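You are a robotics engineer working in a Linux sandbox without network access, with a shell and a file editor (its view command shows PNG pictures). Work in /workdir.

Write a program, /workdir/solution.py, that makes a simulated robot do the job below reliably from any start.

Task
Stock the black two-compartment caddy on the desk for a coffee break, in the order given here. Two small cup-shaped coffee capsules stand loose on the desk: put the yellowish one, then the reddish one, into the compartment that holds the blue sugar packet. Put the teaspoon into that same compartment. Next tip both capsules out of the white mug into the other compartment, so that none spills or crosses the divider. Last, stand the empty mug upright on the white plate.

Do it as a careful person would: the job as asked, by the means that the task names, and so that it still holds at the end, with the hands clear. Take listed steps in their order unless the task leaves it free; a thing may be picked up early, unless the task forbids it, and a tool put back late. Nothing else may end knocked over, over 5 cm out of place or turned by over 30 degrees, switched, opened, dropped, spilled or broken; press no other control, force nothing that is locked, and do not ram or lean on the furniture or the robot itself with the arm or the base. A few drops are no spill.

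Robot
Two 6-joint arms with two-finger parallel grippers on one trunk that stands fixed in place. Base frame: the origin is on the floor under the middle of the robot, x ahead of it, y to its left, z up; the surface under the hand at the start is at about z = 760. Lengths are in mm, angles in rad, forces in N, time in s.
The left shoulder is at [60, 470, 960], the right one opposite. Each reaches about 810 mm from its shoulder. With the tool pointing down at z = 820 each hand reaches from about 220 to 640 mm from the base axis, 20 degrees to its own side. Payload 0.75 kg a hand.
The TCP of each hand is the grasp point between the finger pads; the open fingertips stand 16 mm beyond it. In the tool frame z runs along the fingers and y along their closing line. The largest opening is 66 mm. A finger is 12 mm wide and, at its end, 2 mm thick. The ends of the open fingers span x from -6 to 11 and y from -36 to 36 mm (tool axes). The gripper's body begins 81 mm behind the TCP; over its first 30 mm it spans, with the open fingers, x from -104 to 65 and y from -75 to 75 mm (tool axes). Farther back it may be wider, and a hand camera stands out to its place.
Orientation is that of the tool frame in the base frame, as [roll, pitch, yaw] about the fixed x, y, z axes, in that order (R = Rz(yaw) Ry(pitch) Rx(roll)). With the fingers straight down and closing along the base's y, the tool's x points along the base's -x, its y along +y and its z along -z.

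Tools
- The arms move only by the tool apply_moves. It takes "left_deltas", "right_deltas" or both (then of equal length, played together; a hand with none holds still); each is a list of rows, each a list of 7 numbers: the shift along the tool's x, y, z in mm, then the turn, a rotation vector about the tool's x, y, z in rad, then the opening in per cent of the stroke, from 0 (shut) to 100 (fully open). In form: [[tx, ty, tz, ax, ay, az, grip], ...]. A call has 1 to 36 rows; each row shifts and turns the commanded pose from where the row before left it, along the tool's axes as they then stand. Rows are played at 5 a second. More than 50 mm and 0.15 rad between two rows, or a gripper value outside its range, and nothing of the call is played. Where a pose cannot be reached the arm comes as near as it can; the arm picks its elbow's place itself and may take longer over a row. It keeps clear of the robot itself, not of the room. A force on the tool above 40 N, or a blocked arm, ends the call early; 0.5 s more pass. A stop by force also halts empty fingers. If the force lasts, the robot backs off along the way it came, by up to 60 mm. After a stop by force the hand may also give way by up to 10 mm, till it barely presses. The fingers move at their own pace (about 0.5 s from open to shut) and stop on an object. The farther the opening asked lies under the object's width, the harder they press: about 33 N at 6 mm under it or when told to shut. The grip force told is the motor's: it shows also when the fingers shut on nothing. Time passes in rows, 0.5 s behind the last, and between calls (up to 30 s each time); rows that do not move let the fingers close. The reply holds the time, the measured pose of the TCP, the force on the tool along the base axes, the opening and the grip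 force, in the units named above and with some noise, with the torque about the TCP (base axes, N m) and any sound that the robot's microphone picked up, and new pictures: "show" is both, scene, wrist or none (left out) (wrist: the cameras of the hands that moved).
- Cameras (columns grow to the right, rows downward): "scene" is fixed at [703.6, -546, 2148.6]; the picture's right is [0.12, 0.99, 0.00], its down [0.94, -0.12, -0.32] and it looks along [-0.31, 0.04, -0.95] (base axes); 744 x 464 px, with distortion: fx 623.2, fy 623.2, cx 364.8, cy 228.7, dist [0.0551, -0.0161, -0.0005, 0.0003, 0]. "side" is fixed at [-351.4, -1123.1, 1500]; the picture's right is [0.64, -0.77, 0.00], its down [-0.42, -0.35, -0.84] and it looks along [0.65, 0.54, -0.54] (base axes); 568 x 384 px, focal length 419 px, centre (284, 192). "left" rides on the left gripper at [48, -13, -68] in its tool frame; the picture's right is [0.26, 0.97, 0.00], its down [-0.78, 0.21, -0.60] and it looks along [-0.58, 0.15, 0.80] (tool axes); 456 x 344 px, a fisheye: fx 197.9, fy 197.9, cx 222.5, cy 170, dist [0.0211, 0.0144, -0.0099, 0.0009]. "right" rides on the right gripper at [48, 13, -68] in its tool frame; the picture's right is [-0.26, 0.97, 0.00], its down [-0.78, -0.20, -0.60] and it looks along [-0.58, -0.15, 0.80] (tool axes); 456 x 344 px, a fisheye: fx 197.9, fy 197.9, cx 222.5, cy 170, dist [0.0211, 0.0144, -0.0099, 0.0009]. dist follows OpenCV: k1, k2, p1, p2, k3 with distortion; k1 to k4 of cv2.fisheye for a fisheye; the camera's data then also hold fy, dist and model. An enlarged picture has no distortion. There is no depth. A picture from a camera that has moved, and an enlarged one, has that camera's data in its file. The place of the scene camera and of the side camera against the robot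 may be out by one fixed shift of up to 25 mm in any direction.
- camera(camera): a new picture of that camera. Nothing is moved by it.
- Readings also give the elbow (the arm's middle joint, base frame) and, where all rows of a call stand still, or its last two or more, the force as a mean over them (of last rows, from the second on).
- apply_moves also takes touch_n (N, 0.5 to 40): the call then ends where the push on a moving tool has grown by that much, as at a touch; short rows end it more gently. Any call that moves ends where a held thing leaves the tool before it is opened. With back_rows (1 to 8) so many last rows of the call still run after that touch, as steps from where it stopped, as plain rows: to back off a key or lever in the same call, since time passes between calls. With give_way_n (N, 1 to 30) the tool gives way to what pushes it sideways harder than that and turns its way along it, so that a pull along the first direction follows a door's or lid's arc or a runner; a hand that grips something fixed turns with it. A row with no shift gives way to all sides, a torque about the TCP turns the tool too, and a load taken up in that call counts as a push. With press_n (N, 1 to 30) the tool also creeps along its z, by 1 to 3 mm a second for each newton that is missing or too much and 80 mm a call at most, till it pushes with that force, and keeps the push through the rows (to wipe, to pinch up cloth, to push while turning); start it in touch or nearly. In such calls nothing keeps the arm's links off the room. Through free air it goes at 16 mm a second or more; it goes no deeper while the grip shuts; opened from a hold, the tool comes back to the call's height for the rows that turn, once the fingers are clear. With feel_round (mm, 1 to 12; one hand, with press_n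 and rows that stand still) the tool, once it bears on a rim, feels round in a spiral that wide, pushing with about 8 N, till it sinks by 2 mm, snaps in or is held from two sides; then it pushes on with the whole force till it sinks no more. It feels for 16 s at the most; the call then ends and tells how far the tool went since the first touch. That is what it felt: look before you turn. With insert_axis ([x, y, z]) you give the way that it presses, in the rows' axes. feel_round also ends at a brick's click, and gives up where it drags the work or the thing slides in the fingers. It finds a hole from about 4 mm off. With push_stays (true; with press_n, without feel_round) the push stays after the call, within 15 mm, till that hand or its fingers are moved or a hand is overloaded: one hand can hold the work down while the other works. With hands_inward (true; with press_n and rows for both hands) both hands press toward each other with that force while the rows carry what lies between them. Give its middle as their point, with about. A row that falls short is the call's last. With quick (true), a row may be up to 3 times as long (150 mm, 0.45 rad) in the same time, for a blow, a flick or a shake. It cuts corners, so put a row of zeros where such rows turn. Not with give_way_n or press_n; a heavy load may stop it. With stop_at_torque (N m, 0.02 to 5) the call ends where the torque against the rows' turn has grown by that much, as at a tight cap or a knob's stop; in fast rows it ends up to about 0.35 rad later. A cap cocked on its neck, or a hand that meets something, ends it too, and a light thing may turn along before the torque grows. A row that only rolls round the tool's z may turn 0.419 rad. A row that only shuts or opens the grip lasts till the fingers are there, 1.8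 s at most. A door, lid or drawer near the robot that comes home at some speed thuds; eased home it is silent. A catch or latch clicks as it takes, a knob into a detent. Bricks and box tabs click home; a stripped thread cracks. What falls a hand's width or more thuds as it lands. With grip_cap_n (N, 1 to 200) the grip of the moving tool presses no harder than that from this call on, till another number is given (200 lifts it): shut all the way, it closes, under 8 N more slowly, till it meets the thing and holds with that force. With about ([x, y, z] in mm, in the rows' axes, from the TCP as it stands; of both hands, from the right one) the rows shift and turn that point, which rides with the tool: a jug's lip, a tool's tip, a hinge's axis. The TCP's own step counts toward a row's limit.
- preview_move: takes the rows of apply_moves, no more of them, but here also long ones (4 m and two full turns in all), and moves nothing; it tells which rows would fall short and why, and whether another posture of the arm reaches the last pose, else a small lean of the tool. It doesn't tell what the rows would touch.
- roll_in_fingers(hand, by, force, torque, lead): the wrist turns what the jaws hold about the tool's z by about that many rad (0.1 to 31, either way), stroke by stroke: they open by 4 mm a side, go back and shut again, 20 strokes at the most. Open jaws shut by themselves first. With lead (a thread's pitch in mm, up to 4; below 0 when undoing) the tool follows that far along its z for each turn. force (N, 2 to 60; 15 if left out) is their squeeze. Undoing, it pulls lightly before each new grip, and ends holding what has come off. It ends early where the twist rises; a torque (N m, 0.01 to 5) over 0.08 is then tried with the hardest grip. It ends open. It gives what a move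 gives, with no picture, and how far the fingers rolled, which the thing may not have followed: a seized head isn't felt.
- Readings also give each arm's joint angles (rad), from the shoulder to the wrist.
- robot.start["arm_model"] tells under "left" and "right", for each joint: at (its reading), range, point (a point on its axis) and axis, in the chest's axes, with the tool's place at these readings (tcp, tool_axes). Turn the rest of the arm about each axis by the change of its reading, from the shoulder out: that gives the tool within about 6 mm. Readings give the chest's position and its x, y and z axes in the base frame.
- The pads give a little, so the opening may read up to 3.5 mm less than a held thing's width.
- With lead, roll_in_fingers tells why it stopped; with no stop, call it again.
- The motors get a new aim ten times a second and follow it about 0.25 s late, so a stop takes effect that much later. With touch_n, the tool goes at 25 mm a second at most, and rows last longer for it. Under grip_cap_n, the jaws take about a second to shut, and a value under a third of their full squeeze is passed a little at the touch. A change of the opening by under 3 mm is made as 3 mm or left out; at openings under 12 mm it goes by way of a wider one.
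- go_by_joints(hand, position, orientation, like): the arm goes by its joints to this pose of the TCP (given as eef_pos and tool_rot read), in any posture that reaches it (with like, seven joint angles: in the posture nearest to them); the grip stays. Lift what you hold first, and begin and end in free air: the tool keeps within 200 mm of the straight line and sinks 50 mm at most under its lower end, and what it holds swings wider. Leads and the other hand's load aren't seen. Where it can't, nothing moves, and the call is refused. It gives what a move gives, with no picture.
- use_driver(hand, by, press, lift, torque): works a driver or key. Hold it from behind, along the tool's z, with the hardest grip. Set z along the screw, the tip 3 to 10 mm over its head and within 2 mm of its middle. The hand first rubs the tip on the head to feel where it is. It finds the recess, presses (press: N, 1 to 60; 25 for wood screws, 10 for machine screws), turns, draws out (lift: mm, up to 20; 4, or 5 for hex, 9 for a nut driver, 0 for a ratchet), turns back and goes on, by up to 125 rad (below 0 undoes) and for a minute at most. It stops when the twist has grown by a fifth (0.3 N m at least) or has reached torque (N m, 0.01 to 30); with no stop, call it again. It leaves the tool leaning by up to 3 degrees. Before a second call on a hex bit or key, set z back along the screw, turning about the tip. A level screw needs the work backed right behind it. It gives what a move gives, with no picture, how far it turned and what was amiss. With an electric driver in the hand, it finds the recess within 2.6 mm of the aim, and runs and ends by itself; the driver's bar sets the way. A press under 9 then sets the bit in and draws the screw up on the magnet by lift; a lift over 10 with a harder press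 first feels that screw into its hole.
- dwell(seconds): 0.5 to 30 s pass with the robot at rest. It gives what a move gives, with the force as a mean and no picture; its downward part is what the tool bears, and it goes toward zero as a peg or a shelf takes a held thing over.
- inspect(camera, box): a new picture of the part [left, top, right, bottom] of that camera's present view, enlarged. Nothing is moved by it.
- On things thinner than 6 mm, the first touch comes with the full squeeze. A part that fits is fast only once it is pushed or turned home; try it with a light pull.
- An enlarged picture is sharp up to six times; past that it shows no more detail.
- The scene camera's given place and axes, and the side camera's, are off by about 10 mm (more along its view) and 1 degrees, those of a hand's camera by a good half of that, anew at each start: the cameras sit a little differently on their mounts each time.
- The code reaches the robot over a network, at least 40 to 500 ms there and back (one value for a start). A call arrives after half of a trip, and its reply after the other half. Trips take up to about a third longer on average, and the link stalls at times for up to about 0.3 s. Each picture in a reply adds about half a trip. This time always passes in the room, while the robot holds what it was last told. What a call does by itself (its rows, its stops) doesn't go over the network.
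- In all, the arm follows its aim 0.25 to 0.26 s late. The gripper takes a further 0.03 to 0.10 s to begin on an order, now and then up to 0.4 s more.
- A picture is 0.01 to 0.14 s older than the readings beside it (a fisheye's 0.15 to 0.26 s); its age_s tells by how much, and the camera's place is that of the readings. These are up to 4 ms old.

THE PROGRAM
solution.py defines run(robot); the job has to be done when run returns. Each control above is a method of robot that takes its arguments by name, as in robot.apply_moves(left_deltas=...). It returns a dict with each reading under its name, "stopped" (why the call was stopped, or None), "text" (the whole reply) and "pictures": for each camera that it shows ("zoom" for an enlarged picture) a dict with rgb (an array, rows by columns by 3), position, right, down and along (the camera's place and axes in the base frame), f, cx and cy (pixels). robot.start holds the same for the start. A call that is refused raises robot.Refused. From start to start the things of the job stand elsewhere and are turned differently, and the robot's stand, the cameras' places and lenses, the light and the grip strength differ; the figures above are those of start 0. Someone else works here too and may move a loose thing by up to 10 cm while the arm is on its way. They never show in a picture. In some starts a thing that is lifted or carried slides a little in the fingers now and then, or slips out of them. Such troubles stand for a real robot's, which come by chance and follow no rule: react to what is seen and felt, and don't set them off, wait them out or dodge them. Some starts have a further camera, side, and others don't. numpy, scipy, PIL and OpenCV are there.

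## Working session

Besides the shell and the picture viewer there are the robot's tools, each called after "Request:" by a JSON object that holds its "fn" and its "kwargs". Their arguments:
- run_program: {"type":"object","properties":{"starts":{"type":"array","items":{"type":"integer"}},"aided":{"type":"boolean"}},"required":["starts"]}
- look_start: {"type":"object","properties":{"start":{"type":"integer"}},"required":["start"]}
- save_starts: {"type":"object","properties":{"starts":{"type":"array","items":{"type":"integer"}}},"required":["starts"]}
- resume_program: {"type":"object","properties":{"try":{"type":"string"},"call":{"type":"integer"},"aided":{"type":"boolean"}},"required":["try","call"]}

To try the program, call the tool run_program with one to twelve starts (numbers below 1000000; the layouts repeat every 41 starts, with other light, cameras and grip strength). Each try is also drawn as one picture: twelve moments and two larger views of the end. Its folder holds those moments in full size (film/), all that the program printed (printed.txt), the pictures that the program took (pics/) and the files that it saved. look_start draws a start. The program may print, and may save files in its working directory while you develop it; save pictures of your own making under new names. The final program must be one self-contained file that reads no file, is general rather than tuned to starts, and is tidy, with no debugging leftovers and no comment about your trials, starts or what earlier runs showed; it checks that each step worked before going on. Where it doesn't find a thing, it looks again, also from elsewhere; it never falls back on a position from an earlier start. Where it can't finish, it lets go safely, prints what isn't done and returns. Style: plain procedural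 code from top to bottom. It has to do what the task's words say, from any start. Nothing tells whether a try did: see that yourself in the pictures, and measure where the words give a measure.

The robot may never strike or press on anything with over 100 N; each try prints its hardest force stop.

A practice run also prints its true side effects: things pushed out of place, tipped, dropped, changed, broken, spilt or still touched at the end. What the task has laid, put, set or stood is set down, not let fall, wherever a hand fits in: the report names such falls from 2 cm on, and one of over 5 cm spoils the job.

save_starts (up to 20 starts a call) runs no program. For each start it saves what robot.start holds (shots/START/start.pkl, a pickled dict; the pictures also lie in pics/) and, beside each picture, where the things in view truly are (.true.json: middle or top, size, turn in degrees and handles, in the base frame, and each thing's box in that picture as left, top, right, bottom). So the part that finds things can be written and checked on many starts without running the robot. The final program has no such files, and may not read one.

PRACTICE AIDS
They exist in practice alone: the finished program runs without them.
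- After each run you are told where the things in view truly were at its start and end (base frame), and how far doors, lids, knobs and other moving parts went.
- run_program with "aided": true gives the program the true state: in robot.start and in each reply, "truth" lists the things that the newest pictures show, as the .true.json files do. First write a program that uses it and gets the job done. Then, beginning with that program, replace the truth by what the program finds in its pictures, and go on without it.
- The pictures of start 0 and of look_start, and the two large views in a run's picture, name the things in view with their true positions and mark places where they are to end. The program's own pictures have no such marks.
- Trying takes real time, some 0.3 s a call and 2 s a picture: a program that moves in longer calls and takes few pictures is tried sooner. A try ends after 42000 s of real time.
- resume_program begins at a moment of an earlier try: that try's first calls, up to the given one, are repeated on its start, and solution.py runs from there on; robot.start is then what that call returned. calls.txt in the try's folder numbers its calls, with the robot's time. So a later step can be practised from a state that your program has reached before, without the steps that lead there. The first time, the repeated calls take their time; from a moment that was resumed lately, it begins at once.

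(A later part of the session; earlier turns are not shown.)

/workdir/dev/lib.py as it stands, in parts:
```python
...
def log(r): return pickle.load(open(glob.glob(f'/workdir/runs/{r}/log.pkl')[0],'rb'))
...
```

```bash
cd /workdir && cat src/25_small.py src/30_plan.py; cat dev/wrap.py dev/lib.py dev/mk_replay.py
```

```text
# ---------------------------------------------------------------- the small things

CAPSULE = [np.vstack([ring(17, 0, 12), ring(17, 2, 12)]), np.vstack([ring(14.5, 2, 12), ring(11.5, 27, 12)])]
LID_UP = [part * [1, 1, -1] + [0, 0, 27] for part in CAPSULE]
LYING = [part @ turn(1, 1.78).T + [-13, 0, 16.6] for part in       # the body, then the pale ends and the band on top
         CAPSULE + [xyz(-13, [-8, 8, 8, -8], [z0, z0, z1, z1]) for z0, z1 in ((0, 6), (22, 26), (11, 18))]]
SPOON = [np.vstack([ring(1, 10, 12) * [23, 14, 1] + [46, 0, 0], [46, 0, 0]]),
         np.vstack([oblong(8, 24, -2.5, 2.5, 12), oblong(-70, -52, -5, 5, 2)])]
SMALL = {"yellow capsule": CAPSULE, "red capsule": CAPSULE, "teaspoon": SPOON}
TINT = {"yellow capsule": -1, "red capsule": 1}


def silhouette(view, parts):
    """Mask of the top view's cells that the parts cover."""
    return sample(covered(view["cam"], parts), project(view["cam"], view["points"])) > 0.5


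def large_parts(world, names=tuple(SHAPES)):
    return [placed(world["spots"][name], part) for name in names for part in SHAPES[name]]


def compartment(world, points):
    """1 for places in the sugar's compartment, -1 for those in the other, 0 elsewhere."""
    u, v, _ = np.moveaxis(local(world["spots"]["caddy"], points), -1, 0)
    return np.sign(v * world["sugar"][1]) * ((np.abs(u) < 160) & (np.abs(np.abs(v) - 60) < 51))


def stowed(world, name):
    return name in world["spots"] and compartment(world, world["spots"][name]) == 1


def above_floor(view, value, inside):
    """By how much a value of each cell inside the caddy exceeds that of the floor and the walls round it."""
    value = np.where(inside, value, np.median(value[inside]) if inside.any() else 0)
    skip = round(6 / view["step"])
    return inside * (value - cv2.resize(ndimage.median_filter(value[::skip, ::skip], 13), value.shape[::-1]))


def spot_small(world, cam, name, centre, half, step, count=4):
    """Likely places of the spoon or a capsule (yellow, red or any) within `half` of `centre`, on the desk
    or in the caddy, best first: [(score, spot)]. A capsule has a yaw only if it lies on its side."""
    size = 110 if name == "teaspoon" else 60
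    view = top_view(cam, centre, np.add(half, size), 10, step)
    caddy, mouth = large_parts(world, ["caddy"]), placed(world["spots"]["caddy"], rounded(172, 122, 30, CADDY_RIM))
    desk = ~ndimage.binary_dilation(silhouette(view, large_parts(world, ["caddy", "plate"])), iterations=round(5 / step))
    inside = silhouette(view, [mouth]) & ~silhouette(view, caddy[2:]) & (view["seen"] > 0)
    lighter = above_floor(view, np.log(view["rgb"].max(-1) + 6), inside)
    pale = view["pale"] * desk + ramp(lighter, 0.1, 0.35)
    image = np.maximum(pale, view["unlike"] * desk)
    view["seen"] = view["seen"] * (desk | inside)
    tint = view["tint"] * ramp(np.abs(view["tint"]), 0.1, 0.25) * (1 - view["blue"]) * desk
    tint += above_floor(view, view["tint"], inside) * pale
    tint = np.clip(TINT[name] * tint, -0.5, 0.5) if name in TINT else pale

    def masks(shape, yaw):
        parts = [sketch(view, [part @ turn(2, yaw).T], centre, size) for part in shape]
        whole = parts[0] | parts[1]
        return parts, whole, share(view, image, surround(view, whole, 2 + step, 8 + step), 0.2)

    def spoon(parts, _, outside):
        bowl = share(view, image + ramp(-lighter, 0.1, 0.3), parts[0], 0.3)
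        return np.sqrt(np.abs(bowl * share(view, image, parts[1], 0.3))) - 1.5 * outside

    def upright(parts, whole, outside):
        rows, cols = np.indices(whole.shape) - np.reshape(ndimage.center_of_mass(whole), (2, 1, 1))
        sector = np.floor(np.arctan2(rows, cols) * 3 / np.pi) % 6
        pale_all_round = np.min([share(view, pale, whole & (sector == i), 0.3) for i in range(6)], 0)
        tinted = share(view, tint, surround(view, ~whole, 4, 99), 0)
        steep = parts[0].sum() / whole.sum()        # from the side, the coloured band shows in place of the pale top
        filled = share(view, image, whole & ~surround(view, ~whole, 5 + step, 99))
        return (filled - outside) * ramp(pale_all_round, 0, 0.45 * steep) * ramp(tinted, 0, 0.045)

    def lying(parts, whole, outside):
        ends = np.minimum(share(view, pale, parts[2], 0.3), share(view, pale, parts[3], 0.3))
        return (share(view, image, whole) - outside) * ramp(ends, 0, 0.7) * ramp(share(view, tint, parts[4], 0), 0, 0.2)

    turns = np.radians(np.arange(4, 361, 4))
    poses = ([(spoon, SPOON, yaw, 1.15) for yaw in turns] if name == "teaspoon" else
             [(upright, CAPSULE, 0, 1), (upright, LID_UP, 0, 0.85)] + [(lying, LYING, yaw, 0.9) for yaw in turns[::3]])
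    score, facing = np.full(image.shape, -1.0), np.zeros(image.shape)
    for match, shape, yaw, weight in poses:
        new = weight * match(*masks(shape, yaw))
        facing[new > score] = yaw
        score = np.maximum(score, new)
    score *= near(view, centre, half) & (~inside | (compartment(world, view["points"]) != 0))
    found = []
    for _ in range(count):
        found.append(best_place(view, score, facing.flat[np.argmax(score)]))
        score[near(view, found[-1][1], size / 3)] = 0
    return found


def spot_sugar(world, cam):
    """Place of the blue packet in the caddy's frame, or None."""
    view = top_view(cam, world["spots"]["caddy"], 230, CADDY_RIM, 3)
    at = local(world["spots"]["caddy"], view["points"])
    blue = view["blue"] * view["seen"] * np.all(np.abs(at[..., :2]) < [175, 125], -1)
    patches, count = ndimage.label(blue > 0.5)
    largest = max((patches == i + 1 for i in range(count)), key=np.sum, default=patches > 0)
    return at[largest].mean(0) if largest.sum() * view["step"] ** 2 > 600 else None


def map_clutter(world, cam):
    """Note what else stands on the desk. Narrow things count as low; broad bright ones count as tall,
    and so does the back of the desk where the picture doesn't show it."""
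    view = top_view(cam, world["spots"]["caddy"], 800, 0, 4)
    ours = ndimage.binary_dilation(silhouette(view, large_parts(world)), iterations=4)
    back = local(world["spots"]["caddy"], view["points"])[..., 0]
    unknown = (sample(lens_mask(cam), project(cam, view["points"])) < 1) & (back > 120)
    other = ndimage.binary_opening((view["unlike"] * (1 - view["dark"]) * view["seen"] > 0.7) & ~ours & (back > -150))
    solid = ndimage.binary_fill_holes(other | ndimage.binary_dilation(unknown, iterations=4))
    patches, count = ndimage.label(other & (ndimage.distance_transform_edt(solid) * view["step"] > 40))
    bright = [i for i in range(1, count + 1) if np.percentile(view["light"][patches == i], 75) > 0.35]
    tall = other & (ndimage.distance_transform_edt(~np.isin(patches, bright)) * view["step"] < 60)
    tall = ndimage.binary_dilation(tall, iterations=4) | unknown & ~ndimage.binary_dilation(ours, iterations=12)
    world["clutter"] = dict(view=view, layers=[(other, 50), (tall, 350)])


def erase_clutter(world, name):
    """Take a small thing of the job out of the clutter."""
    clutter = world["clutter"]
    mask = silhouette(clutter["view"], [placed(world["spots"][name], part) for part in SMALL[name]])
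    keep = ~ndimage.binary_dilation(mask, iterations=4)
    clutter["layers"] = [(layer & keep, height) for layer, height in clutter["layers"]]


# ---------------------------------------------------------------- keeping clear

FINGERS_DOWN = turn(1, np.pi)
SIGHT = np.array([-0.75, 0, 0.66])          # where the hand camera sees past the fingers, tool frame
NOTHING = np.zeros((0, 4))


def balls(points, radius=0):
    points = np.reshape(points, (-1, 3))
    return np.c_[points, np.broadcast_to(radius, len(points))]


def skin(*sections):
    """Points on the surface that runs through the given polygons."""
    points = list(sections)
    for a, b in zip(sections, sections[1:]):
        points += [along(p, 12) for p in np.linspace(a, b, 2 + int(np.abs(b - a).max() // 20))]
    return np.unique(np.vstack(points), axis=0)


FINGER = skin(oblong(-2, 9, 0, 2, 16), oblong(-20, 18, 4, 23, -34), oblong(-28, 26, 5, 25, -56))
PALM = np.vstack([
    balls(skin(oblong(-21, 19, -75, 75, -80), oblong(-21, 28, -75, 75, -105))),
    balls(oblong(-37, -24, -10, 10, -93)),
    balls(skin(*[xyz([-102, -58, -69, -112], y, [-100, -119, -145, -126]) for y in (-24, 24)])),
    balls([[-12, 0, -125], [10, 0, -165], [0, 0, -200]], [28, 36, 42])])


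def outside_box(x, y, half_x, half_y, radius):
    """Signed distance from a rectangle with round corners."""
    x, y = np.abs(x) - half_x + radius, np.abs(y) - half_y + radius
    return joined(x, y) - radius


def joined(a, b):
    """Signed distance from where two signed distances, at right angles, are both negative."""
    return np.sqrt(np.maximum(a, 0) ** 2 + np.maximum(b, 0) ** 2) + np.minimum(np.maximum(a, b), 0)


def over_divider(u, z):
    """Signed distance from the top edge of the caddy's divider, which slopes down at both ends."""
    return np.maximum(z - CADDY_TOP, 0.79 * (np.abs(u) - 100) + 0.61 * (z - CADDY_TOP))


def obstacles(world, without=(), capsule=(17, 31)):
    """A function that gives the distance of points from all that the hand must not touch."""
    spots, view = world["spots"], world["clutter"]["view"]
    sizes = {"plate": (100, 100, 100, PLATE_RIM), "mug": (40, 40, 40, MUG_HEIGHT), "teaspoon": (70, 12, 12, 14),
             **{name: (capsule[0], capsule[0], *capsule) for name in TINT}}
    blocks = [(spots[name], *size) for name, size in sizes.items() if name in spots and name not in without]
    blocks += [([-10, 0, 0], 190, 625, 0, 75), *[([*s[:2], 0], 70, 70, 70, 240) for s in SHOULDER.values()]]
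    if "mug" not in without:
        blocks.append(([*placed(spots["mug"], [58, 0, 0])[:2], spots["mug"][2]], 20, 9, 5, 86))
    if "sugar" in world:
        blocks.append(([*placed(spots["caddy"], world["sugar"])[:2], spots["caddy"][2]], 48, 35, 10, 145))
    layers = [((ndimage.distance_transform_edt(~mask) - ndimage.distance_transform_edt(mask)) * view["step"], height)
              for mask, height in world["clutter"]["layers"] if mask.any()]
    eye, corner = view["cam"]["position"], view["points"][0, 0]

    def seen_from(spot, x, y):
        c, s = float(np.cos(spot[2])), float(np.sin(spot[2]))
        x, y = x - float(spot[0]), y - float(spot[1])
        return c * x + s * y, c * y - s * x

    def distance(points):
        x, y, z = (points - DESK * UP).reshape(-1, 3).T.astype(np.float32, order="C")
        u, v = seen_from(spots["caddy"], x, y)
        flare = np.clip(z / CADDY_RIM, 0, 1)
        away = [joined(np.abs(outside_box(u, v, 160 + 15 * flare, 109.5 + 16.5 * flare, 30)) - 2, z - CADDY_RIM),
                joined(np.abs(outside_box(u, v, 177, 127, 33)) - 3, np.abs(z - CADDY_RIM + 3) - 3),
                joined(np.abs(v) - 4, np.maximum(over_divider(u, z), np.abs(u) - 175))]
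        away += [joined(outside_box(*seen_from(spot, x, y), *size), z - top) for spot, *size, top in blocks]
        stretch = (eye[2] - DESK) / (eye[2] - DESK - z)
        cells = [tuple(np.clip((c - corner[i]) / view["step"] + 0.5, 0, len(view["seen"]) - 1).astype(int)
                       for i, c in enumerate(xy))
                 for xy in ((x, y), (eye[0] + (x - eye[0]) * stretch, eye[1] + (y - eye[1]) * stretch))]
        away += [joined(np.maximum(flat[cells[0]], flat[cells[1]]), z - top) for flat, top in layers]
        away.append(z + 30 * ("desk" in without))
        return np.min(away, 0).reshape(points.shape[:-1])

    return distance


def clearance(distance, hand, q, gap, load=NOTHING):
    """How near the hand, its load (balls in the tool frame) and the forearm come to anything."""
    tcp, axes, elbow = forward(hand, q)
    fingers = FINGER + [0, gap / 2, 0]
    body = np.vstack([PALM, balls(fingers), balls(fingers * [1, -1, 1]), [51, 17 * MIRROR[hand], -88, 15]])
    forearm = np.linspace(tcp - WRIST_TO_TCP * axes[..., 2], elbow, 6)
    least = distance(forearm).min(0) - 36
    for part in (body, load):
        if part.size:
            points = tcp[..., None, :] + part[..., :3] @ np.swapaxes(axes, -1, -2)
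            least = np.minimum(least, (distance(points) - part[..., 3]).min(-1))
    return least


def tight(slack):
    """A cost that fades where there is slack and grows steadily where there is none."""
    return np.exp(-np.maximum(slack, 0)) + 3 * np.maximum(-slack, 0)


def judge(world, distance, hand, tcp, axes, gap, load=NOTHING, wanted=10):
    """Joint angles, cost and least slack (in mm; negative where it can't be done) of tool poses."""
    q, reach = inverse(hand, tcp, axes)
    read = q - world["errors"][hand][:6]
    margin = np.minimum(np.minimum(read - JOINT_LOW, JOINT_HIGH - read).min(-1) - 0.04, q[..., 4] - 0.12)
    clear = clearance(distance, hand, q, gap, load)
    cost = tight(clear / wanted) + 2 * tight(clear / 3) + 0.7 * tight(margin / 0.08) + tight((reach - 8) / 12)
    return q, cost, np.minimum(np.minimum(clear, 200 * margin), reach - 3)


def choose(option, ranges, like=None, count=40, rounds=20):
    """The cheapest plan with values in the given ranges, found by differential evolution, or the plan with the
    values `like`. option(*values) describes many plans at once: a dict of arrays, one of them their cost."""
    if like is None:
        low, high = np.transpose(ranges)
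        tries = RANDOM.uniform(low, high, (5 * count, len(low)))
        costs = option(*tries.T)["cost"]
        tries, costs = tries[np.argsort(costs)[:count]], np.sort(costs)[:count]
        for _ in range(rounds):
            leaders = tries[np.argsort(costs)[RANDOM.integers(0, count // 4, count)]]
            step = leaders - tries + RANDOM.permutation(tries) - RANDOM.permutation(tries)
            new = np.clip(tries + RANDOM.uniform(0.3, 0.9, (count, 1)) * step, low, high)
            new_costs = option(*new.T)["cost"]
            better = new_costs < costs
            tries[better], costs[better] = new[better], new_costs[better]
        like = tries[np.argmin(costs)]
    return dict({key: value[0] for key, value in option(*like[:, None]).items()}, values=like)


def hand_down(yaw, pitch, roll=0):
    """Tool axes: fingers down, turned about the upright, then leaned along and across the fingers' width."""
    return turn(2, yaw) @ turn(0, roll) @ turn(1, pitch) @ FINGERS_DOWN


def carried(axes, vectors):
    return (axes @ np.asarray(vectors, float)[..., None])[..., 0]


def plan_way(world, hand, goal):
    """A smooth way in joint angles from where the arm is to the goal, well clear of everything."""
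    arm, distance = world["arms"][hand], obstacles(world, [world["arms"][hand]["holds"]])
    ends = np.array([joints(world, hand), goal])
    tcp, axes, _ = forward(hand, ends)
    gap = max(finger_gap(world, hand), arm["opening"])
    offset = world["errors"][hand][:6]

    def option(swing, *shifts, samples=26):
        bends = inverse(hand, tcp + np.stack(shifts, -1).reshape(-1, 2, 3), axes)[0]
        bends[..., 0] += np.c_[np.maximum(swing, 0), np.minimum(swing, 0)] * (ends[1, 0] - ends[0, 0])
        bends[..., 3::2] = ends[:, 3::2] + wrap(bends[..., 3::2] - ends[:, 3::2])
        bends = np.clip(bends, JOINT_LOW + offset + 0.05, JOINT_HIGH + offset - 0.05)
        bends[..., 2] = np.maximum(bends[..., 2], 0.95)     # a stretched arm reads its friction as a force
        t, (a, b) = np.linspace(0, 1, samples)[:, None], np.swapaxes(bends, 0, 1)[:, :, None]
        q = (1 - t) ** 3 * ends[0] + 3 * (1 - t) ** 2 * t * a + 3 * (1 - t) * t ** 2 * b + t ** 3 * ends[1]
        way, tool, _ = forward(hand, q)
        steps, clear = np.linalg.norm(np.diff(way, axis=1), axis=2), clearance(distance, hand, q, gap, arm["load"])
        between = (clear[:, 1:] + clear[:, :-1] - steps) / 2
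        cost = tight((between - 10) / 10).sum(1) + steps.sum(1) / 1000
        if arm["upright"] is not None:
            cost += tight((carried(tool, arm["upright"])[..., 2].min(1) - 0.4) / 0.05)
        return dict(way=q, cost=cost, clear=between.min(1), needed=np.minimum(clear[:, [0, -1]].min(1) - 6, 8))

    plan = option(*np.zeros((7, 1)), samples=120)
    if plan["clear"] > 35 and arm["upright"] is None:
        return plan["way"][0]
    for rounds in (10, 25, 40):
        values = choose(option, [(-1.2, 1.2)] + [(-120, 120), (-120, 120), (0, 360)] * 2, None, 16, rounds)["values"]
        plan = option(*values[:, None], samples=120)
        if plan["clear"] > plan["needed"]:
            return plan["way"][0]
    raise Trouble("the hand has no clear way")


def viewpoints(world, hand, target, near_far, count, steep=0.65):
    """Postures, as unlike as may be, from which the hand camera looks down at the target."""
    down, bearing, roll = RANDOM.uniform([np.arcsin(steep), -np.pi, -np.pi], [1.5, np.pi, np.pi], (1500, 3)).T
    axes = turn(2, bearing) @ turn(1, down + np.pi / 2) @ turn(2, roll) @ turn(1, -np.arctan2(SIGHT[0], SIGHT[2]))
    tcp = target - RANDOM.uniform(*near_far, (1500, 1)) * carried(axes, SIGHT) - carried(axes, [48, 0, -68])
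    q, cost, _ = judge(world, obstacles(world, [world["arms"][hand]["holds"]]), hand, tcp, axes, STROKE,
                       world["arms"][hand]["load"], wanted=35)
    cost += tight((tcp[:, 0] - 100) / 30) + tight((-0.2 - axes[:, 2, 2]) / 0.1) + tight((1.9 - np.abs(q[:, 3])) / 0.1)
    cost += tight((np.linalg.norm((tcp - SHOULDER[hand])[:, :2], axis=1) - 170) / 20)
    q = q[np.argsort(cost)[:40]]
    chosen = [q[np.argmin(np.linalg.norm(q - joints(world, hand), axis=1))]]
    while len(chosen) < count:
        apart = np.linalg.norm((q[:, None] - chosen) * [2, 2, 2, 1.5, 1.5, 0.7], axis=2).min(1)
        chosen.append(q[np.argmax(apart)])
    return chosen



# ======== development logging ========
import pickle, inspect as _insp, traceback, copy, sys as _sys
np.set_printoptions(precision=2, suppress=True, linewidth=220)
_LOG = dict(calls=[], shots=[]); _F = open('log.txt', 'w'); _W = {}
def _say(*a): print(*a, file=_F, flush=True)
def _I(a): return np.round(a).astype(int).tolist()
def _state():
    w = _W.get('w', {}); return copy.deepcopy({k: w[k] for k in ('errors', 'spots', 'arms', 'sugar', 'hands', 'doubted') if k in w})
class _Spy:
    def __init__(s, r): s.r = r; s.start = r.start; s.Refused = r.Refused; s.n = 0
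    def __getattr__(s, k):
        def f(**kw):
            st = []; fr = _sys._getframe(1)
            while fr:
                if 'world' in fr.f_locals: _W['w'] = fr.f_locals['world']; st.append(fr.f_code.co_name)
                fr = fr.f_back
            r = getattr(s.r, k)(**kw); s.n += 1; w = _W['w']
            st = [x for x in st if not x.startswith(('follow', 'run', 'snap', '_', 'look', 'advance', 'attempt'))][:2]
            _LOG['calls'].append(dict(n=s.n, k=k, st=st, kw={a: b for a, b in kw.items() if 'deltas' not in a}, reply=r, state=_state()))
            o = '%d %s' % (s.n, '<'.join(st))
            for h in SHOULDER:
                if h + '_deltas' in kw:
                    p, R, _ = forward(h, read_joints(r, h) + w['errors'][h][:6])
                    o += ' %s t%.0f rows%d at%s gap%.1f/%.0fN F%s' % (h[0], r['time'], len(kw[h + '_deltas']), _I(local(w['spots'].get('caddy', np.zeros(3)), p)), r[h + '_finger_gap'], r[h + '_gripper_force'], _I(r[h + '_wrist_force']))
            for a in r:
                if 'sound' in a or 'heard' in a: o += ' [%s: %s]' % (a, r[a])
            if r['stopped']: o += ' STOP ' + r['stopped']
            _say(o)
            return r
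        return f
def _trace(name, show):
    old = globals().get(name)
    if old is None: return
    def _new(*a, **k):
        r = old(*a, **k)
        try: _say('   ', name, show(r, *a))
        except Exception as e: _say('   ', name, 'showfail', e)
        return r
    globals()[name] = _new
for _n in ('plan_capsule_grasp', 'plan_spoon_grasp', 'plan_capsule_release', 'plan_spoon_release', 'plan_mug_grasp', 'plan_pour', 'plan_stand'):
    _trace(_n, lambda r, w, *a: 'cost %.2f slack %.0f %s %s' % (r['cost'], r['slack'], _I(local(w['spots']['caddy'], r['tcp'])) if 'tcp' in r else '', r.get('values', r.get('fall', ''))))
for _h in HANDLING.values():
    for _k in ('grasp', 'release'): _h[_k] = globals()[_h[_k].__name__]
_P = lambda w, p: _I(local(w['spots']['caddy'], np.r_[p[:2], 0])[:2])
_trace('spot_small', lambda r, w, cam, name, c, h, st, *a: '%s %s %s %s' % (name[:3], cam['source'][0], st, [(round(s, 2), *_P(w, p)) for s, p in r if s > .25]))
_trace('calibrate', lambda r, w, *a: [(np.degrees(e[:6]), e[6:9], np.degrees(e[9:])) for e in (w['errors'][h] for h in w['hands'])] + [round(agreement(w, s, 'caddy'), 2) for s in r])
_trace('find_large', lambda r, w, s, n: (s['source'], n, r) + ((round(agreement(w, s, n), 2), _P(w, w['spots'][n]), round(w['spots'][n][2] * 57.3)) if n in w['spots'] and 'caddy' in w['spots'] else ()))
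_trace('mug_is_empty', lambda r, *a: r)
def _tinit(s, t): _say('    TROUBLE', t[:90])
Trouble.__init__ = _tinit
_run = run
def run(robot):
    try: _run(_Spy(robot))
    except Exception: _say(traceback.format_exc()); print(traceback.format_exc()[-400:])
    finally:
        _LOG.update(start=robot.start, end=_state()); pickle.dump(_LOG, open('log.pkl', 'wb'))
from common import *
import sol as S,time
def log(r): return pickle.load(open(glob.glob(f'/workdir/runs/{r}/log.pkl')[0],'rb'))
def I(a): return np.round(a).astype(int).tolist()
def jac(h,q):
    p,R,_=S.forward(h,q);P,RR,_=S.forward(h,q+1e-5*np.eye(6))
    return np.r_[(P-p).T/1e-2,Rot.from_matrix(RR@R.T).as_rotvec().T/1e-5]
def shots(L):
    "call number -> (shot, state)"
    last=L['start'];out={}
    for c in L['calls']:
        if 'right_eef_pos' in c['reply']: last=c['reply']
        for k,p in c['reply']['pictures'].items():
            out[c['n']]=(S.shot_of(p,c['kw'].get('camera',k),last),dict(c['state'],reply=last))
    return out
def moves(L,names=('coffee capsule','teaspoon','coffee mug','used plate')):
    seen=set()
    for c in [dict(n=0,reply=L['start'],st='')]+L['calls']:
        for t in c['reply'].get('truth',[]):
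            k=(t['name'],tuple(np.round(np.array(t.get('centre',[0]))/2)))
            if t['name'] in names and k not in seen:
                seen.add(k)
                if c['n']: yield c['n'],t['name'][-7:],I(t['centre']),t['yaw'],t['tilt']
def sheet(ims,n,W=300,out='/workdir/pics/t.png'):
    "ims: rgb arrays"
    ims=[np.clip(np.dstack([i*255]*3) if i.ndim==2 else i,0,255).astype(np.uint8)[...,::-1] for i in ims]
    ims=[cv2.resize(i,(W,int(W*i.shape[0]/i.shape[1])),interpolation=cv2.INTER_AREA if i.shape[1]>W else cv2.INTER_CUBIC) for i in ims]
    H=max(len(i) for i in ims);ims=[np.pad(i,((0,H-len(i)),(0,0),(0,0))) for i in ims]
    while len(ims)%n: ims.append(ims[0]*0)
    cv2.imwrite(out,np.vstack([np.hstack(ims[i:i+n]) for i in range(0,len(ims),n)]))
def world_at(L,n,sh=None):
    "the world as it was when call n was made"
    sh=sh or shots(L);w=dict(L['calls'][n-1]['state'],tipped=False)
    w['reply']=([L['start']]+[c['reply'] for c in L['calls'][:n-1] if 'right_eef_pos' in c['reply']])[-1]
    k=[c['n'] for c in L['calls'][:n] if c['st'][0]=='survey'][-1]
    S.map_clutter(w,S.corrected(sh[k][0],w['errors']))
    for m in S.SMALL:
        if m in w['spots']: S.erase_clutter(w,m)
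    return w
from lib import *
import base64
r,n,k=sys.argv[1],int(sys.argv[2]),int(sys.argv[3])
L=log(r);w=world_at(L,n);w.pop('reply');w.pop('clutter');a=w['arms']['right'];way=np.array(a['trail'][-8:]);a['play']=L['calls'][n-2]['state']['arms']['right']['play']
open('/workdir/solution.py','w').write(open('sol.py').read()+'''
import pickle,base64
def run(robot):
    w,way=pickle.loads(base64.b64decode(%r));out=[]
    def caps(r): return [[*np.round(local(w['spots']['caddy'],np.array(t['centre']))).astype(int).tolist(),t['tilt']] for t in r['truth'] if t['name']=='coffee capsule']
    class R:
        def apply_moves(s,right_deltas):
            for rows in (right_deltas[:%d],right_deltas[%d:]):
                if not rows: continue
                r=m=robot.apply_moves(right_deltas=rows);last=None;same=0
                for i in range(60):
                    c=caps(r);out.append((r.get('heard',''),[t['tilt'] for t in r['truth'] if t['name']=='coffee mug'],c));same=same+1 if c==last else 0;last=c
                    if same>3: break
                    r=robot.preview_move(right_deltas=[[0,0,0,0,0,0,0]])
            return m
    w.update(robot=R(),reply=robot.start);follow(w,'right',way,8,rest=5)
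    last=None
    for t,m,c in out:
        c=[k for k in c if not(k[1]>30 and k[2]<30)]
        if last is None or len(c)!=len(last) or np.abs(np.array(c)-last).max()>2: print(t,*m,*[' '.join(map(str,k))+';' for k in c]);last=c
'''%(base64.b64encode(pickle.dumps((w,way))),k,k))
```

```bash
cd /workdir/dev && ls ../runs | tail -12; grep -n -E "^(11[5-9]|12[0-6]) " ../runs/017_start90/log.txt | cut -c1-200; grep plan_pour ../runs/017_start90/log.txt | tail -2; python3 mk_replay.py 017_start90 122 13; cat ../runs/020*/printed.txt | head -20
```

```text
016_start67
017_start100
017_start115
017_start117
017_start84
017_start86
017_start88
017_start90
017_start92
018_start84
019_start90
020_start90
216:115 set_fingers<take r t260 rows4 at[-158, -216, 84] gap3.7/33N F[-1, 0, 6]
217:116 set_fingers<take r t261 rows4 at[-158, -216, 84] gap3.7/33N F[-1, -1, 7]
218:117 withdraw<take r t264 rows9 at[-166, -219, 147] gap3.7/33N F[0, -2, -13]
219:118 mug_is_empty<take
222:119 travel<hover r t271 rows23 at[181, -13, 283] gap3.7/33N F[-13, 22, -8]
223:120 shift_of<hover
225:121 tip_out r t274 rows12 at[148, -38, 252] gap3.7/33N F[2, -3, 3]
226:122 tip_out r t280 rows23 at[123, -66, 270] gap3.7/33N F[-7, 15, 4] [heard: thud, thud]
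227:123 withdraw<tip_out r t284 rows17 at[179, -8, 279] gap3.7/33N F[-15, 22, -9]
228:124 mug_is_empty<tip_out
230:125 stand_mug
233:126 travel<hover r t290 rows23 at[9, -273, 149] gap4.1/33N F[0, -4, 4]
    plan_pour cost 7.18 slack 8  [  3.72   0.16 129.83  43.87 155.53  12.08  58.83]
    plan_pour cost 7.24 slack 8  [  3.72   0.08 130.    43.8  163.69  24.05  50.42]
thud, thud 121 235 -37 13 102; 18 -95 17 102;
```

Request:
{"fn": "resume_program", "kwargs": {"try": "017_start90", "call": 121, "aided": true}}

```text
start 90: the program ran to its end; ended at 282 s after 11 calls; force stops 0; side effects: coffee mug tipped; coffee mug is still touched; picture: runs/021_start90/film.png
truly, at the start (base frame, mm): coffee capsule middle [597.0, -608.0, 773.0], turned 62.0 degrees; caddy top [417.0, -769.0, 764.0], turned 132.0 degrees; coffee capsule middle [517.0, -610.0, 773.0], turned 110.0 degrees; teaspoon middle [439.0, -508.0, 767.0], turned 29.0 degrees; coffee mug middle [105.0, -839.0, 807.0], turned 132.0 degrees; caddy top [331.0, -848.0, 764.0], turned 132.0 degrees; coffee capsule middle [128.0, -865.0, 780.0], turned 132.0 degrees; coffee capsule middle [106.0, -840.0, 780.0], turned 132.0 degrees; used plate middle [166.0, -1034.0, 770.0], turned -54.0 degrees
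truly, at the end (base frame, mm): coffee capsule middle [384.0, -739.0, 777.0], turned 92.0 degrees; caddy top [417.0, -769.0, 764.0], turned 132.0 degrees; coffee capsule middle [428.0, -750.0, 777.0], turned 148.0 degrees; teaspoon middle [354.0, -708.0, 771.0], turned 94.0 degrees; coffee mug middle [459.0, -939.0, 1026.0], turned 87.0 degrees; caddy top [331.0, -848.0, 764.0], turned 132.0 degrees; coffee capsule middle [427.0, -950.0, 777.0], turned 36.0 degrees; coffee capsule middle [399.0, -957.0, 777.0], turned -139.0 degrees; used plate middle [166.0, -1034.0, 770.0], turned -54.0 degrees; food packet middle [491.0, -851.0, 832.0], turned 132.0 degrees; carry caddy middle [374.0, -809.0, 865.0], turned 132.0 degrees; handwheel middle [647.0, -845.0, 975.0], turned to -0.0 degrees (shut 0.0, open 360.0); stitch selector middle [648.0, -743.0, 965.0], turned to 0.0 degrees (shut 0.0, open 70.0); thread spool middle [561.0, -1149.0, 1227.0], turned -148.0 degrees; winder spindle middle [700.0, -797.0, 1033.0], turned to 0.0 degrees (shut 0.0, open 360.0); thread spool middle [599.0, -1160.0, 1227.0], turned 142.0 degrees
truly, parts that move: handwheel turns from 0 (shut) to 360 (open) degrees: -0 at the start, -0 to -0 on the way, -0 at the end; stitch selector turns from 0 (shut) to 70 (open) degrees: 0 at the start, 0 to 0 on the way, 0 at the end; winder spindle turns from 0 (shut) to 360 (open) degrees: 0 at the start, 0 to 0 on the way, 0 at the end; sewing speed dial turns from 0 (shut) to 70 (open) degrees: 0 at the start, 0 to 0 on the way, 0 at the end; sewing machine switch turns from 0 (shut) to 20 (open) degrees: -0 at the start, -0 to -0 on the way, -0 at the end
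 110 198 -26 227 119; 178 -1 239 117;
thud, thud 121 143 -55 17 102; 130 -80 17 102;
```

```bash
cd /workdir/dev && python3 mk_replay.py 017_start90 122 15
```

```text
(no output)
```

Request:
{"fn": "resume_program", "kwargs": {"try": "017_start90", "call": 121, "aided": true}}

```text
start 90: the program ran to its end; ended at 283 s after 14 calls; force stops 0; side effects: coffee mug tipped; coffee mug is still touched; picture: runs/022_start90/film.png
truly, at the start (base frame, mm): coffee capsule middle [597.0, -608.0, 773.0], turned 62.0 degrees; caddy top [417.0, -769.0, 764.0], turned 132.0 degrees; coffee capsule middle [517.0, -610.0, 773.0], turned 110.0 degrees; teaspoon middle [439.0, -508.0, 767.0], turned 29.0 degrees; coffee mug middle [105.0, -839.0, 807.0], turned 132.0 degrees; caddy top [331.0, -848.0, 764.0], turned 132.0 degrees; coffee capsule middle [128.0, -865.0, 780.0], turned 132.0 degrees; coffee capsule middle [106.0, -840.0, 780.0], turned 132.0 degrees; used plate middle [166.0, -1034.0, 770.0], turned -54.0 degrees
truly, at the end (base frame, mm): coffee capsule middle [384.0, -739.0, 777.0], turned 92.0 degrees; caddy top [417.0, -769.0, 764.0], turned 132.0 degrees; coffee capsule middle [428.0, -750.0, 777.0], turned 148.0 degrees; teaspoon middle [354.0, -708.0, 771.0], turned 94.0 degrees; coffee mug middle [459.0, -939.0, 1027.0], turned 88.0 degrees; caddy top [331.0, -848.0, 764.0], turned 132.0 degrees; coffee capsule middle [420.0, -902.0, 777.0], turned 163.0 degrees; coffee capsule middle [372.0, -942.0, 777.0], turned -57.0 degrees; used plate middle [166.0, -1034.0, 770.0], turned -54.0 degrees; food packet middle [491.0, -851.0, 832.0], turned 132.0 degrees; carry caddy middle [374.0, -809.0, 865.0], turned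 132.0 degrees; handwheel middle [647.0, -845.0, 975.0], turned to -0.0 degrees (shut 0.0, open 360.0); stitch selector middle [648.0, -743.0, 965.0], turned to 0.0 degrees (shut 0.0, open 70.0); thread spool middle [561.0, -1149.0, 1227.0], turned -148.0 degrees; winder spindle middle [700.0, -797.0, 1033.0], turned to 0.0 degrees (shut 0.0, open 360.0); thread spool middle [599.0, -1160.0, 1227.0], turned 142.0 degrees
truly, parts that move: handwheel turns from 0 (shut) to 360 (open) degrees: -0 at the start, -0 to -0 on the way, -0 at the end; stitch selector turns from 0 (shut) to 70 (open) degrees: 0 at the start, 0 to 0 on the way, 0 at the end; winder spindle turns from 0 (shut) to 360 (open) degrees: 0 at the start, 0 to 0 on the way, 0 at the end; sewing speed dial turns from 0 (shut) to 70 (open) degrees: 0 at the start, 0 to 0 on the way, 0 at the end; sewing machine switch turns from 0 (shut) to 20 (open) degrees: -0 at the start, -0 to -0 on the way, -0 at the end
 115 199 -30 239 124; 178 -4 251 122;
 115 179 -37 226 129; 172 -8 241 122;
 115 108 -59 120 140; 132 -69 189 164;
 115 104 -28 17 102; 101 -91 17 102;
```

```bash
cd /workdir/dev && python3 mk_replay.py 017_start90 122 17
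```

```text
(no output)
```

Request:
{"fn": "resume_program", "kwargs": {"try": "017_start90", "call": 121, "aided": true}}

```text
start 90: the program ran to its end; ended at 282 s after 12 calls; force stops 0; side effects: coffee mug tipped; coffee mug is still touched; picture: runs/023_start90/film.png
truly, at the start (base frame, mm): coffee capsule middle [597.0, -608.0, 773.0], turned 62.0 degrees; caddy top [417.0, -769.0, 764.0], turned 132.0 degrees; coffee capsule middle [517.0, -610.0, 773.0], turned 110.0 degrees; teaspoon middle [439.0, -508.0, 767.0], turned 29.0 degrees; coffee mug middle [105.0, -839.0, 807.0], turned 132.0 degrees; caddy top [331.0, -848.0, 764.0], turned 132.0 degrees; coffee capsule middle [128.0, -865.0, 780.0], turned 132.0 degrees; coffee capsule middle [106.0, -840.0, 780.0], turned 132.0 degrees; used plate middle [166.0, -1034.0, 770.0], turned -54.0 degrees
truly, at the end (base frame, mm): coffee capsule middle [384.0, -739.0, 777.0], turned 92.0 degrees; caddy top [417.0, -769.0, 764.0], turned 132.0 degrees; coffee capsule middle [428.0, -750.0, 777.0], turned 148.0 degrees; teaspoon middle [354.0, -708.0, 771.0], turned 94.0 degrees; coffee mug middle [459.0, -939.0, 1027.0], turned 88.0 degrees; caddy top [331.0, -848.0, 764.0], turned 132.0 degrees; coffee capsule middle [438.0, -949.0, 777.0], turned -4.0 degrees; coffee capsule middle [361.0, -829.0, 777.0], turned -105.0 degrees; used plate middle [166.0, -1034.0, 770.0], turned -54.0 degrees; food packet middle [491.0, -851.0, 832.0], turned 132.0 degrees; carry caddy middle [374.0, -809.0, 865.0], turned 132.0 degrees; handwheel middle [647.0, -845.0, 975.0], turned to -0.0 degrees (shut 0.0, open 360.0); stitch selector middle [648.0, -743.0, 965.0], turned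 to 0.0 degrees (shut 0.0, open 70.0); thread spool middle [561.0, -1149.0, 1227.0], turned -148.0 degrees; winder spindle middle [700.0, -797.0, 1033.0], turned to 0.0 degrees (shut 0.0, open 360.0); thread spool middle [599.0, -1160.0, 1227.0], turned 142.0 degrees
truly, parts that move: handwheel turns from 0 (shut) to 360 (open) degrees: -0 at the start, -0 to -0 on the way, -0 at the end; stitch selector turns from 0 (shut) to 70 (open) degrees: 0 at the start, 0 to 0 on the way, 0 at the end; winder spindle turns from 0 (shut) to 360 (open) degrees: 0 at the start, 0 to 0 on the way, 0 at the end; sewing speed dial turns from 0 (shut) to 70 (open) degrees: 0 at the start, 0 to 0 on the way, 0 at the end; sewing machine switch turns from 0 (shut) to 20 (open) degrees: -0 at the start, -0 to -0 on the way, -0 at the end
thud 119 134 -45 47 74; 46 -35 18 101;
 119 149 -46 17 102; 18 -32 18 102;
 119 149 -46 17 102; 8 -24 17 102;
```

```bash
cd /workdir/dev && cat > toy.py <<'E'
import mujoco,numpy as np,sys
from scipy.spatial.transform import Rotation as Rot
def model(mu,N=16):
    walls=''.join('<geom type="box" size="0.00185 %.4f 0.0475" pos="%.5f %.5f -0.0475" euler="0 0 %.4f"/>'%(0.04*np.tan(np.pi/N),0.03815*np.cos(a)-0.04,0.03815*np.sin(a),a) for a in (np.arange(N)+np.random.rand())*2*np.pi/N)
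    v=' '.join('%.5f %.5f %.5f'%(r*np.cos(a),r*np.sin(a),z) for r,z in((0.0145,-0.0125),(0.0115,0.0135)) for a in np.arange(20)*np.pi/10)
    cap='<body pos="0 0 0"><freejoint/><geom type="mesh" mesh="c" mass="0.006"/><geom type="cylinder" size="0.017 0.0008" pos="0 0 -0.0127" mass="0.0005"/></body>'
    return mujoco.MjModel.from_xml_string(f'''<mujoco><compiler angle="radian"/><option timestep="0.002" cone="elliptic" impratio="10" integrator="implicitfast"/>
<default><geom friction="{mu} 0.005 0.0001" solref="0.005 1" condim="4"/></default><asset><mesh name="c" vertex="{v}"/></asset>
<worldbody><body pos="0 0 0"><joint name="j" axis="0 1 0" armature="10"/>{walls}<geom type="cylinder" size="0.04 0.003" pos="-0.04 0 -0.092"/></body>{cap}{cap}</worldbody></mujoco>''')
def trial(profile,mu):
    m=model(mu);d=mujoco.MjData(m);a=np.random.rand()*np.pi
    for i,s in enumerate((1,-1)): d.qpos[1+7*i:4+7*i]=[-0.04+s*0.0172*np.cos(a),s*0.0172*np.sin(a),-0.0754]
    T,A=np.array(profile).T;out=[[],[]];D=(-0.02,-0.05,-0.08)
    while d.time<T[-1]:
        q=np.radians(np.interp([d.time,d.time+0.002],T,A));d.qpos[0]=q[0];d.qvel[0]=(q[1]-q[0])/0.002
        mujoco.mj_step(m,d)
        if q[0]>1.4:
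            for i in (0,1):
                p=d.qpos[1+7*i:4+7*i]
                if len(out[i])<3 and p[2]<D[len(out[i])]: out[i].append([p[0]*1000,p[1]*1000,np.degrees(q[0])])
            if len(out[0])==len(out[1])==3: break
    return [o for o in out if len(o)==3]
if __name__=='__main__':
  for name,prof in dict(now=[(0,0),(2,84),(5.6,122),(7,122)],fast=[(0,0),(2,84),(3.2,122),(5,122)],slow=[(0,0),(2,84),(12,122),(13,122)]).items():
    for mu in (0.35,0.5):
        n=100;r=np.array([o for _ in range(n) for o in trial(prof,mu)])
        print(name,mu,'stuck',2*n-len(r),'tilt',np.percentile(r[:,0,2],[5,50,95]).round())
        for k in (0,2): print('   fwd',np.percentile(r[:,k,0],[0,1,5,50,95,100]).round(),'side',np.percentile(abs(r[:,k,1]),[50,95,100]).round())
E
OMP_NUM_THREADS=1 timeout 500 python3 toy.py
```

```text
now 0.35 stuck 8 tilt [115. 120. 122.]
   fwd [28. 28. 30. 36. 44. 48.] side [ 8. 18. 24.]
   fwd [40. 43. 46. 56. 68. 73.] side [10. 21. 30.]
now 0.5 stuck 62 tilt [115. 122. 122.]
   fwd [27. 27. 29. 37. 43. 46.] side [ 8. 17. 20.]
   fwd [39. 41. 43. 55. 65. 67.] side [ 7. 21. 27.]
fast 0.35 stuck 0 tilt [122. 122. 122.]
   fwd [29. 30. 31. 38. 45. 49.] side [ 9. 18. 24.]
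   fwd [47. 49. 50. 61. 71. 75.] side [11. 23. 29.]
fast 0.5 stuck 36 tilt [122. 122. 122.]
   fwd [27. 28. 30. 38. 44. 48.] side [ 7. 16. 22.]
   fwd [39. 42. 48. 58. 68. 77.] side [ 7. 23. 35.]
slow 0.35 stuck 12 tilt [112. 117. 122.]
   fwd [20. 27. 28. 34. 44. 48.] side [ 8. 19. 24.]
   fwd [27. 38. 42. 53. 68. 75.] side [10. 22. 30.]
slow 0.5 stuck 50 tilt [112. 120. 122.]
   fwd [24. 25. 26. 35. 42. 44.] side [ 7. 15. 19.]
   fwd [33. 35. 38. 53. 64. 69.] side [ 7. 21. 27.]
```

```bash
cd /workdir/dev && python3 mk_replay.py 017_start90 122 18
```

```text
(no output)
```

Request:
{"fn": "resume_program", "kwargs": {"try": "017_start90", "call": 121, "aided": true}}

```text
start 90: the program ran to its end; ended at 282 s after 12 calls; force stops 0; side effects: coffee mug tipped; coffee mug is still touched; picture: runs/024_start90/film.png
truly, at the start (base frame, mm): coffee capsule middle [597.0, -608.0, 773.0], turned 62.0 degrees; caddy top [417.0, -769.0, 764.0], turned 132.0 degrees; coffee capsule middle [517.0, -610.0, 773.0], turned 110.0 degrees; teaspoon middle [439.0, -508.0, 767.0], turned 29.0 degrees; coffee mug middle [105.0, -839.0, 807.0], turned 132.0 degrees; caddy top [331.0, -848.0, 764.0], turned 132.0 degrees; coffee capsule middle [128.0, -865.0, 780.0], turned 132.0 degrees; coffee capsule middle [106.0, -840.0, 780.0], turned 132.0 degrees; used plate middle [166.0, -1034.0, 770.0], turned -54.0 degrees
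truly, at the end (base frame, mm): coffee capsule middle [384.0, -739.0, 777.0], turned 92.0 degrees; caddy top [417.0, -769.0, 764.0], turned 132.0 degrees; coffee capsule middle [428.0, -750.0, 777.0], turned 148.0 degrees; teaspoon middle [354.0, -708.0, 771.0], turned 94.0 degrees; coffee mug middle [459.0, -938.0, 1026.0], turned 88.0 degrees; caddy top [331.0, -848.0, 764.0], turned 132.0 degrees; coffee capsule middle [314.0, -883.0, 777.0], turned -131.0 degrees; used plate middle [166.0, -1034.0, 770.0], turned -54.0 degrees; food packet middle [491.0, -851.0, 832.0], turned 132.0 degrees; carry caddy middle [374.0, -809.0, 865.0], turned 132.0 degrees; handwheel middle [647.0, -845.0, 975.0], turned to -0.0 degrees (shut 0.0, open 360.0); stitch selector middle [648.0, -743.0, 965.0], turned to 0.0 degrees (shut 0.0, open 70.0); thread spool middle [561.0, -1149.0, 1227.0], turned -148.0 degrees; winder spindle middle [700.0, -797.0, 1033.0], turned to 0.0 degrees (shut 0.0, open 360.0); thread spool middle [599.0, -1160.0, 1227.0], turned 142.0 degrees; sewing speed dial middle [648.0, -743.0, 875.0], turned to 0.0 degrees (shut 0.0, open 70.0)
truly, parts that move: handwheel turns from 0 (shut) to 360 (open) degrees: -0 at the start, -0 to -0 on the way, -0 at the end; stitch selector turns from 0 (shut) to 70 (open) degrees: 0 at the start, 0 to 0 on the way, 0 at the end; winder spindle turns from 0 (shut) to 360 (open) degrees: 0 at the start, 0 to 0 on the way, 0 at the end; sewing speed dial turns from 0 (shut) to 70 (open) degrees: 0 at the start, 0 to 0 on the way, 0 at the end; sewing machine switch turns from 0 (shut) to 20 (open) degrees: -0 at the start, -0 to -0 on the way, -0 at the end
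thud 121 219 -43 29 163; 19 -73 18 102;
 121 235 -37 13 102; 18 -90 18 102;
 121 235 -37 13 102; 18 -95 17 102;
```

```bash
cd /workdir/dev && cat > toy2.py <<'E'
import toy,numpy as np,mujoco
src=open('toy.py').read().split("if __name__")[0].replace('{walls}<geom','{walls}<geom type="box" size="0.075 0.02 0.0125" pos="-0.078 0 {0.0925-DEPTH}"/><geom').replace('solref="0.005 1"','solref="0.005 {DAMP}"')
exec(src)
for DEPTH in (0.004,0.012,0.022):
 for DAMP in (1,0.3):
  for name,prof in dict(now=[(0,0),(2,84),(5.6,122),(7,122)],fast=[(0,0),(2,84),(3.2,128),(5,128)]).items():
        n=100;r=np.array([o for _ in range(n) for o in trial(prof,0.33)])
        print(DEPTH,DAMP,name,'stuck',2*n-len(r),'tilt',np.percentile(r[:,0,2],[5,50,95]).round(),'fwd',np.percentile(r[:,2,0],[0,1,5,50,95,100]).round(),'side',np.percentile(abs(r[:,2,1]),[50,95,100]).round())
E
OMP_NUM_THREADS=1 timeout 500 python3 toy2.py
```

```text
0.004 1 now stuck 0 tilt [116. 120. 122.] fwd [28. 30. 43. 52. 61. 65.] side [ 9. 20. 25.]
0.004 1 fast stuck 0 tilt [124. 128. 128.] fwd [11. 15. 25. 42. 53. 57.] side [14. 27. 43.]
0.004 0.3 now stuck 0 tilt [100. 104. 108.] fwd [32. 33. 36. 46. 60. 70.] side [ 5. 22. 51.]
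0.004 0.3 fast stuck 0 tilt [110. 116. 122.] fwd [-42. -15.  21.  55.  64.  69.] side [ 6. 24. 35.]
0.012 1 now stuck 0 tilt [115. 120. 122.] fwd [ 7. 21. 30. 46. 55. 61.] side [13. 23. 31.]
0.012 1 fast stuck 0 tilt [123. 128. 128.] fwd [ 1.  7. 15. 29. 45. 55.] side [17. 33. 50.]
0.012 0.3 now stuck 0 tilt [100. 104. 108.] fwd [32. 33. 35. 46. 59. 71.] side [ 6. 21. 36.]
0.012 0.3 fast stuck 0 tilt [109. 116. 121.] fwd [-2419.   -98.   -35.    50.    63.   137.] side [   7.   31. 4347.]
0.022 1 now stuck 0 tilt [115. 119. 122.] fwd [ 4.  7. 12. 31. 45. 58.] side [15. 28. 34.]
0.022 1 fast stuck 0 tilt [123. 128. 128.] fwd [-3.  1.  4. 16. 28. 34.] side [19. 43. 66.]
0.022 0.3 now stuck 0 tilt [ 99. 104. 109.] fwd [-2827.   -69.    24.    44.    57.  3750.] side [5.000e+00 2.500e+01 9.265e+03]
0.022 0.3 fast stuck 0 tilt [111. 117. 122.] fwd [-148.  -80.  -62.   18.   55.   83.] side [  8.  28. 114.]
```

```bash
cd /workdir/dev && cat slides.py inhand.py; python3 - <<'E'
from lib import *
L=log('017_start88')
for c in L['calls']:
    if c['reply']['stopped']: print(c['n'],c['st'],c['reply']['stopped'][:200])
print(L['start']['truth'][0],{t['name'] for t in L['start']['truth']})
E
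```

```text
from lib import *
NM={'teaspoon':'teaspoon','mug':'coffee mug'}
for f in sorted(glob.glob('../runs/%s*/log.txt'%sys.argv[1])):
    r=f.split('/')[2];L=log(r);o={};prev=None;k=0
    for c in L['calls']:
        st=c['state']
        if 'right_eef_pos' not in c['reply'] or 'errors' not in st: continue
        h=[h for h in st['arms'] if st['arms'][h]['holds']]
        if not h: k=c['n'];last=c;continue
        if c['st'][0] in('set_down','set_fingers') or c['reply']['stopped']: continue
        h=h[0];n=st['arms'][h]['holds']
        for d in ([last] if (k,n) not in o else [])+[c]:
            if d['reply'][h+'_finger_gap']<.5: continue
            p,R,_=S.forward(h,S.read_joints(d['reply'],h)+st['errors'][h][:6])
            T=[t for t in d['reply'].get('truth',[]) if t['name']==NM.get(n,'coffee capsule')]
            if T:
                t=min(T,key=lambda t:np.linalg.norm(t['centre']-p));o.setdefault((k,n),[]).append((t['centre']-p)@R)
    print(r[1:3]+'_'+r[9:],*['%s%d:z%+.0f,x%+.0f'%(n[0],k,*[max(np.array(v)[:,i]-v[0][i],key=abs) for i in (2,0)])+('@%.0f'%v[0][2] if n=='teaspoon' else '') for (k,n),v in o.items() if n in NM or np.abs(np.array(v)-v[0]).max()>3])
from lib import *
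for r in sys.argv[1:]:
    L=log(r);print(r)
    for c in L['calls']:
        st=c['state'];h=[h for h in st.get('arms',{}) if st['arms'][h]['holds']=='mug']
        if not h or 'right_eef_pos' not in c['reply']: continue
        h=h[0];a=st['arms'][h];p,R,_=S.forward(h,S.read_joints(c['reply'],h)+st['errors'][h][:6])
        t=[t for t in c['reply']['truth'] if t['name']=='coffee mug']
        if not t: continue
        t=t[0];X=p+S.in_hand(S.balls([[19,0,47.5],[19,0,48.5]]),st['spots']['mug'],*a['grasp'])[:,:3]@R.T
        caps=[I(S.local(st['spots']['caddy'],np.array(k['centre'])))+[k['tilt']] for k in c['reply']['truth'] if k['name']=='coffee capsule']
        print(c['n'],c['st'][0][:6],'%.0fN gap%.1f'%(c['reply'][h+'_gripper_force'],c['reply'][h+'_finger_gap']),'tilt',t['tilt'],round(np.degrees(np.arccos((X[1]-X[0])[2]))),'d',I((t['centre']-X[0])@S.turn(2,st['spots']['caddy'][2])),[k for k in caps if k[1]<100] if t['tilt']>115 else '',c['reply'].get('heard',''))
75 ['withdraw', 'take'] stopped in row 7 (right hand): the held thing left the tool; the commanded pose is now the measured one
97 ['travel', 'hover'] stopped in row 5 (right hand): the held thing left the tool; the commanded pose is now the measured one
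112 ['set_fingers', 'take'] stopped in row 1 (right hand): the force on the tool passed its limit at 54 N (the readings are from after the stop); the commanded pose is now the measured one
130 ['set_fingers', 'take'] stopped in row 1 (right hand): the force on the tool passed its limit at 47 N (the readings are from after the stop); the commanded pose is now the measured one
132 ['withdraw', 'travel'] stopped in row 7 (right hand): the held thing left the tool; the commanded pose is now the measured one
177 ['travel', 'hover'] stopped in row 6 (right hand): the held thing left the tool; the commanded pose is now the measured one
{'name': 'coffee capsule', 'centre': [329.0, -337.0, 773.0], 'size': [34.0, 32.0, 27.0], 'yaw': -38.0, 'tilt': 0, 'foot_top_z': [760.0, 787.0]} {'used plate', 'coffee capsule', 'handwheel', 'shavings drawer', 'sharpener crank', 'caddy', 'blunt pencil', 'winder spindle', 'stitch selector', 'teaspoon', 'coffee mug'}
```

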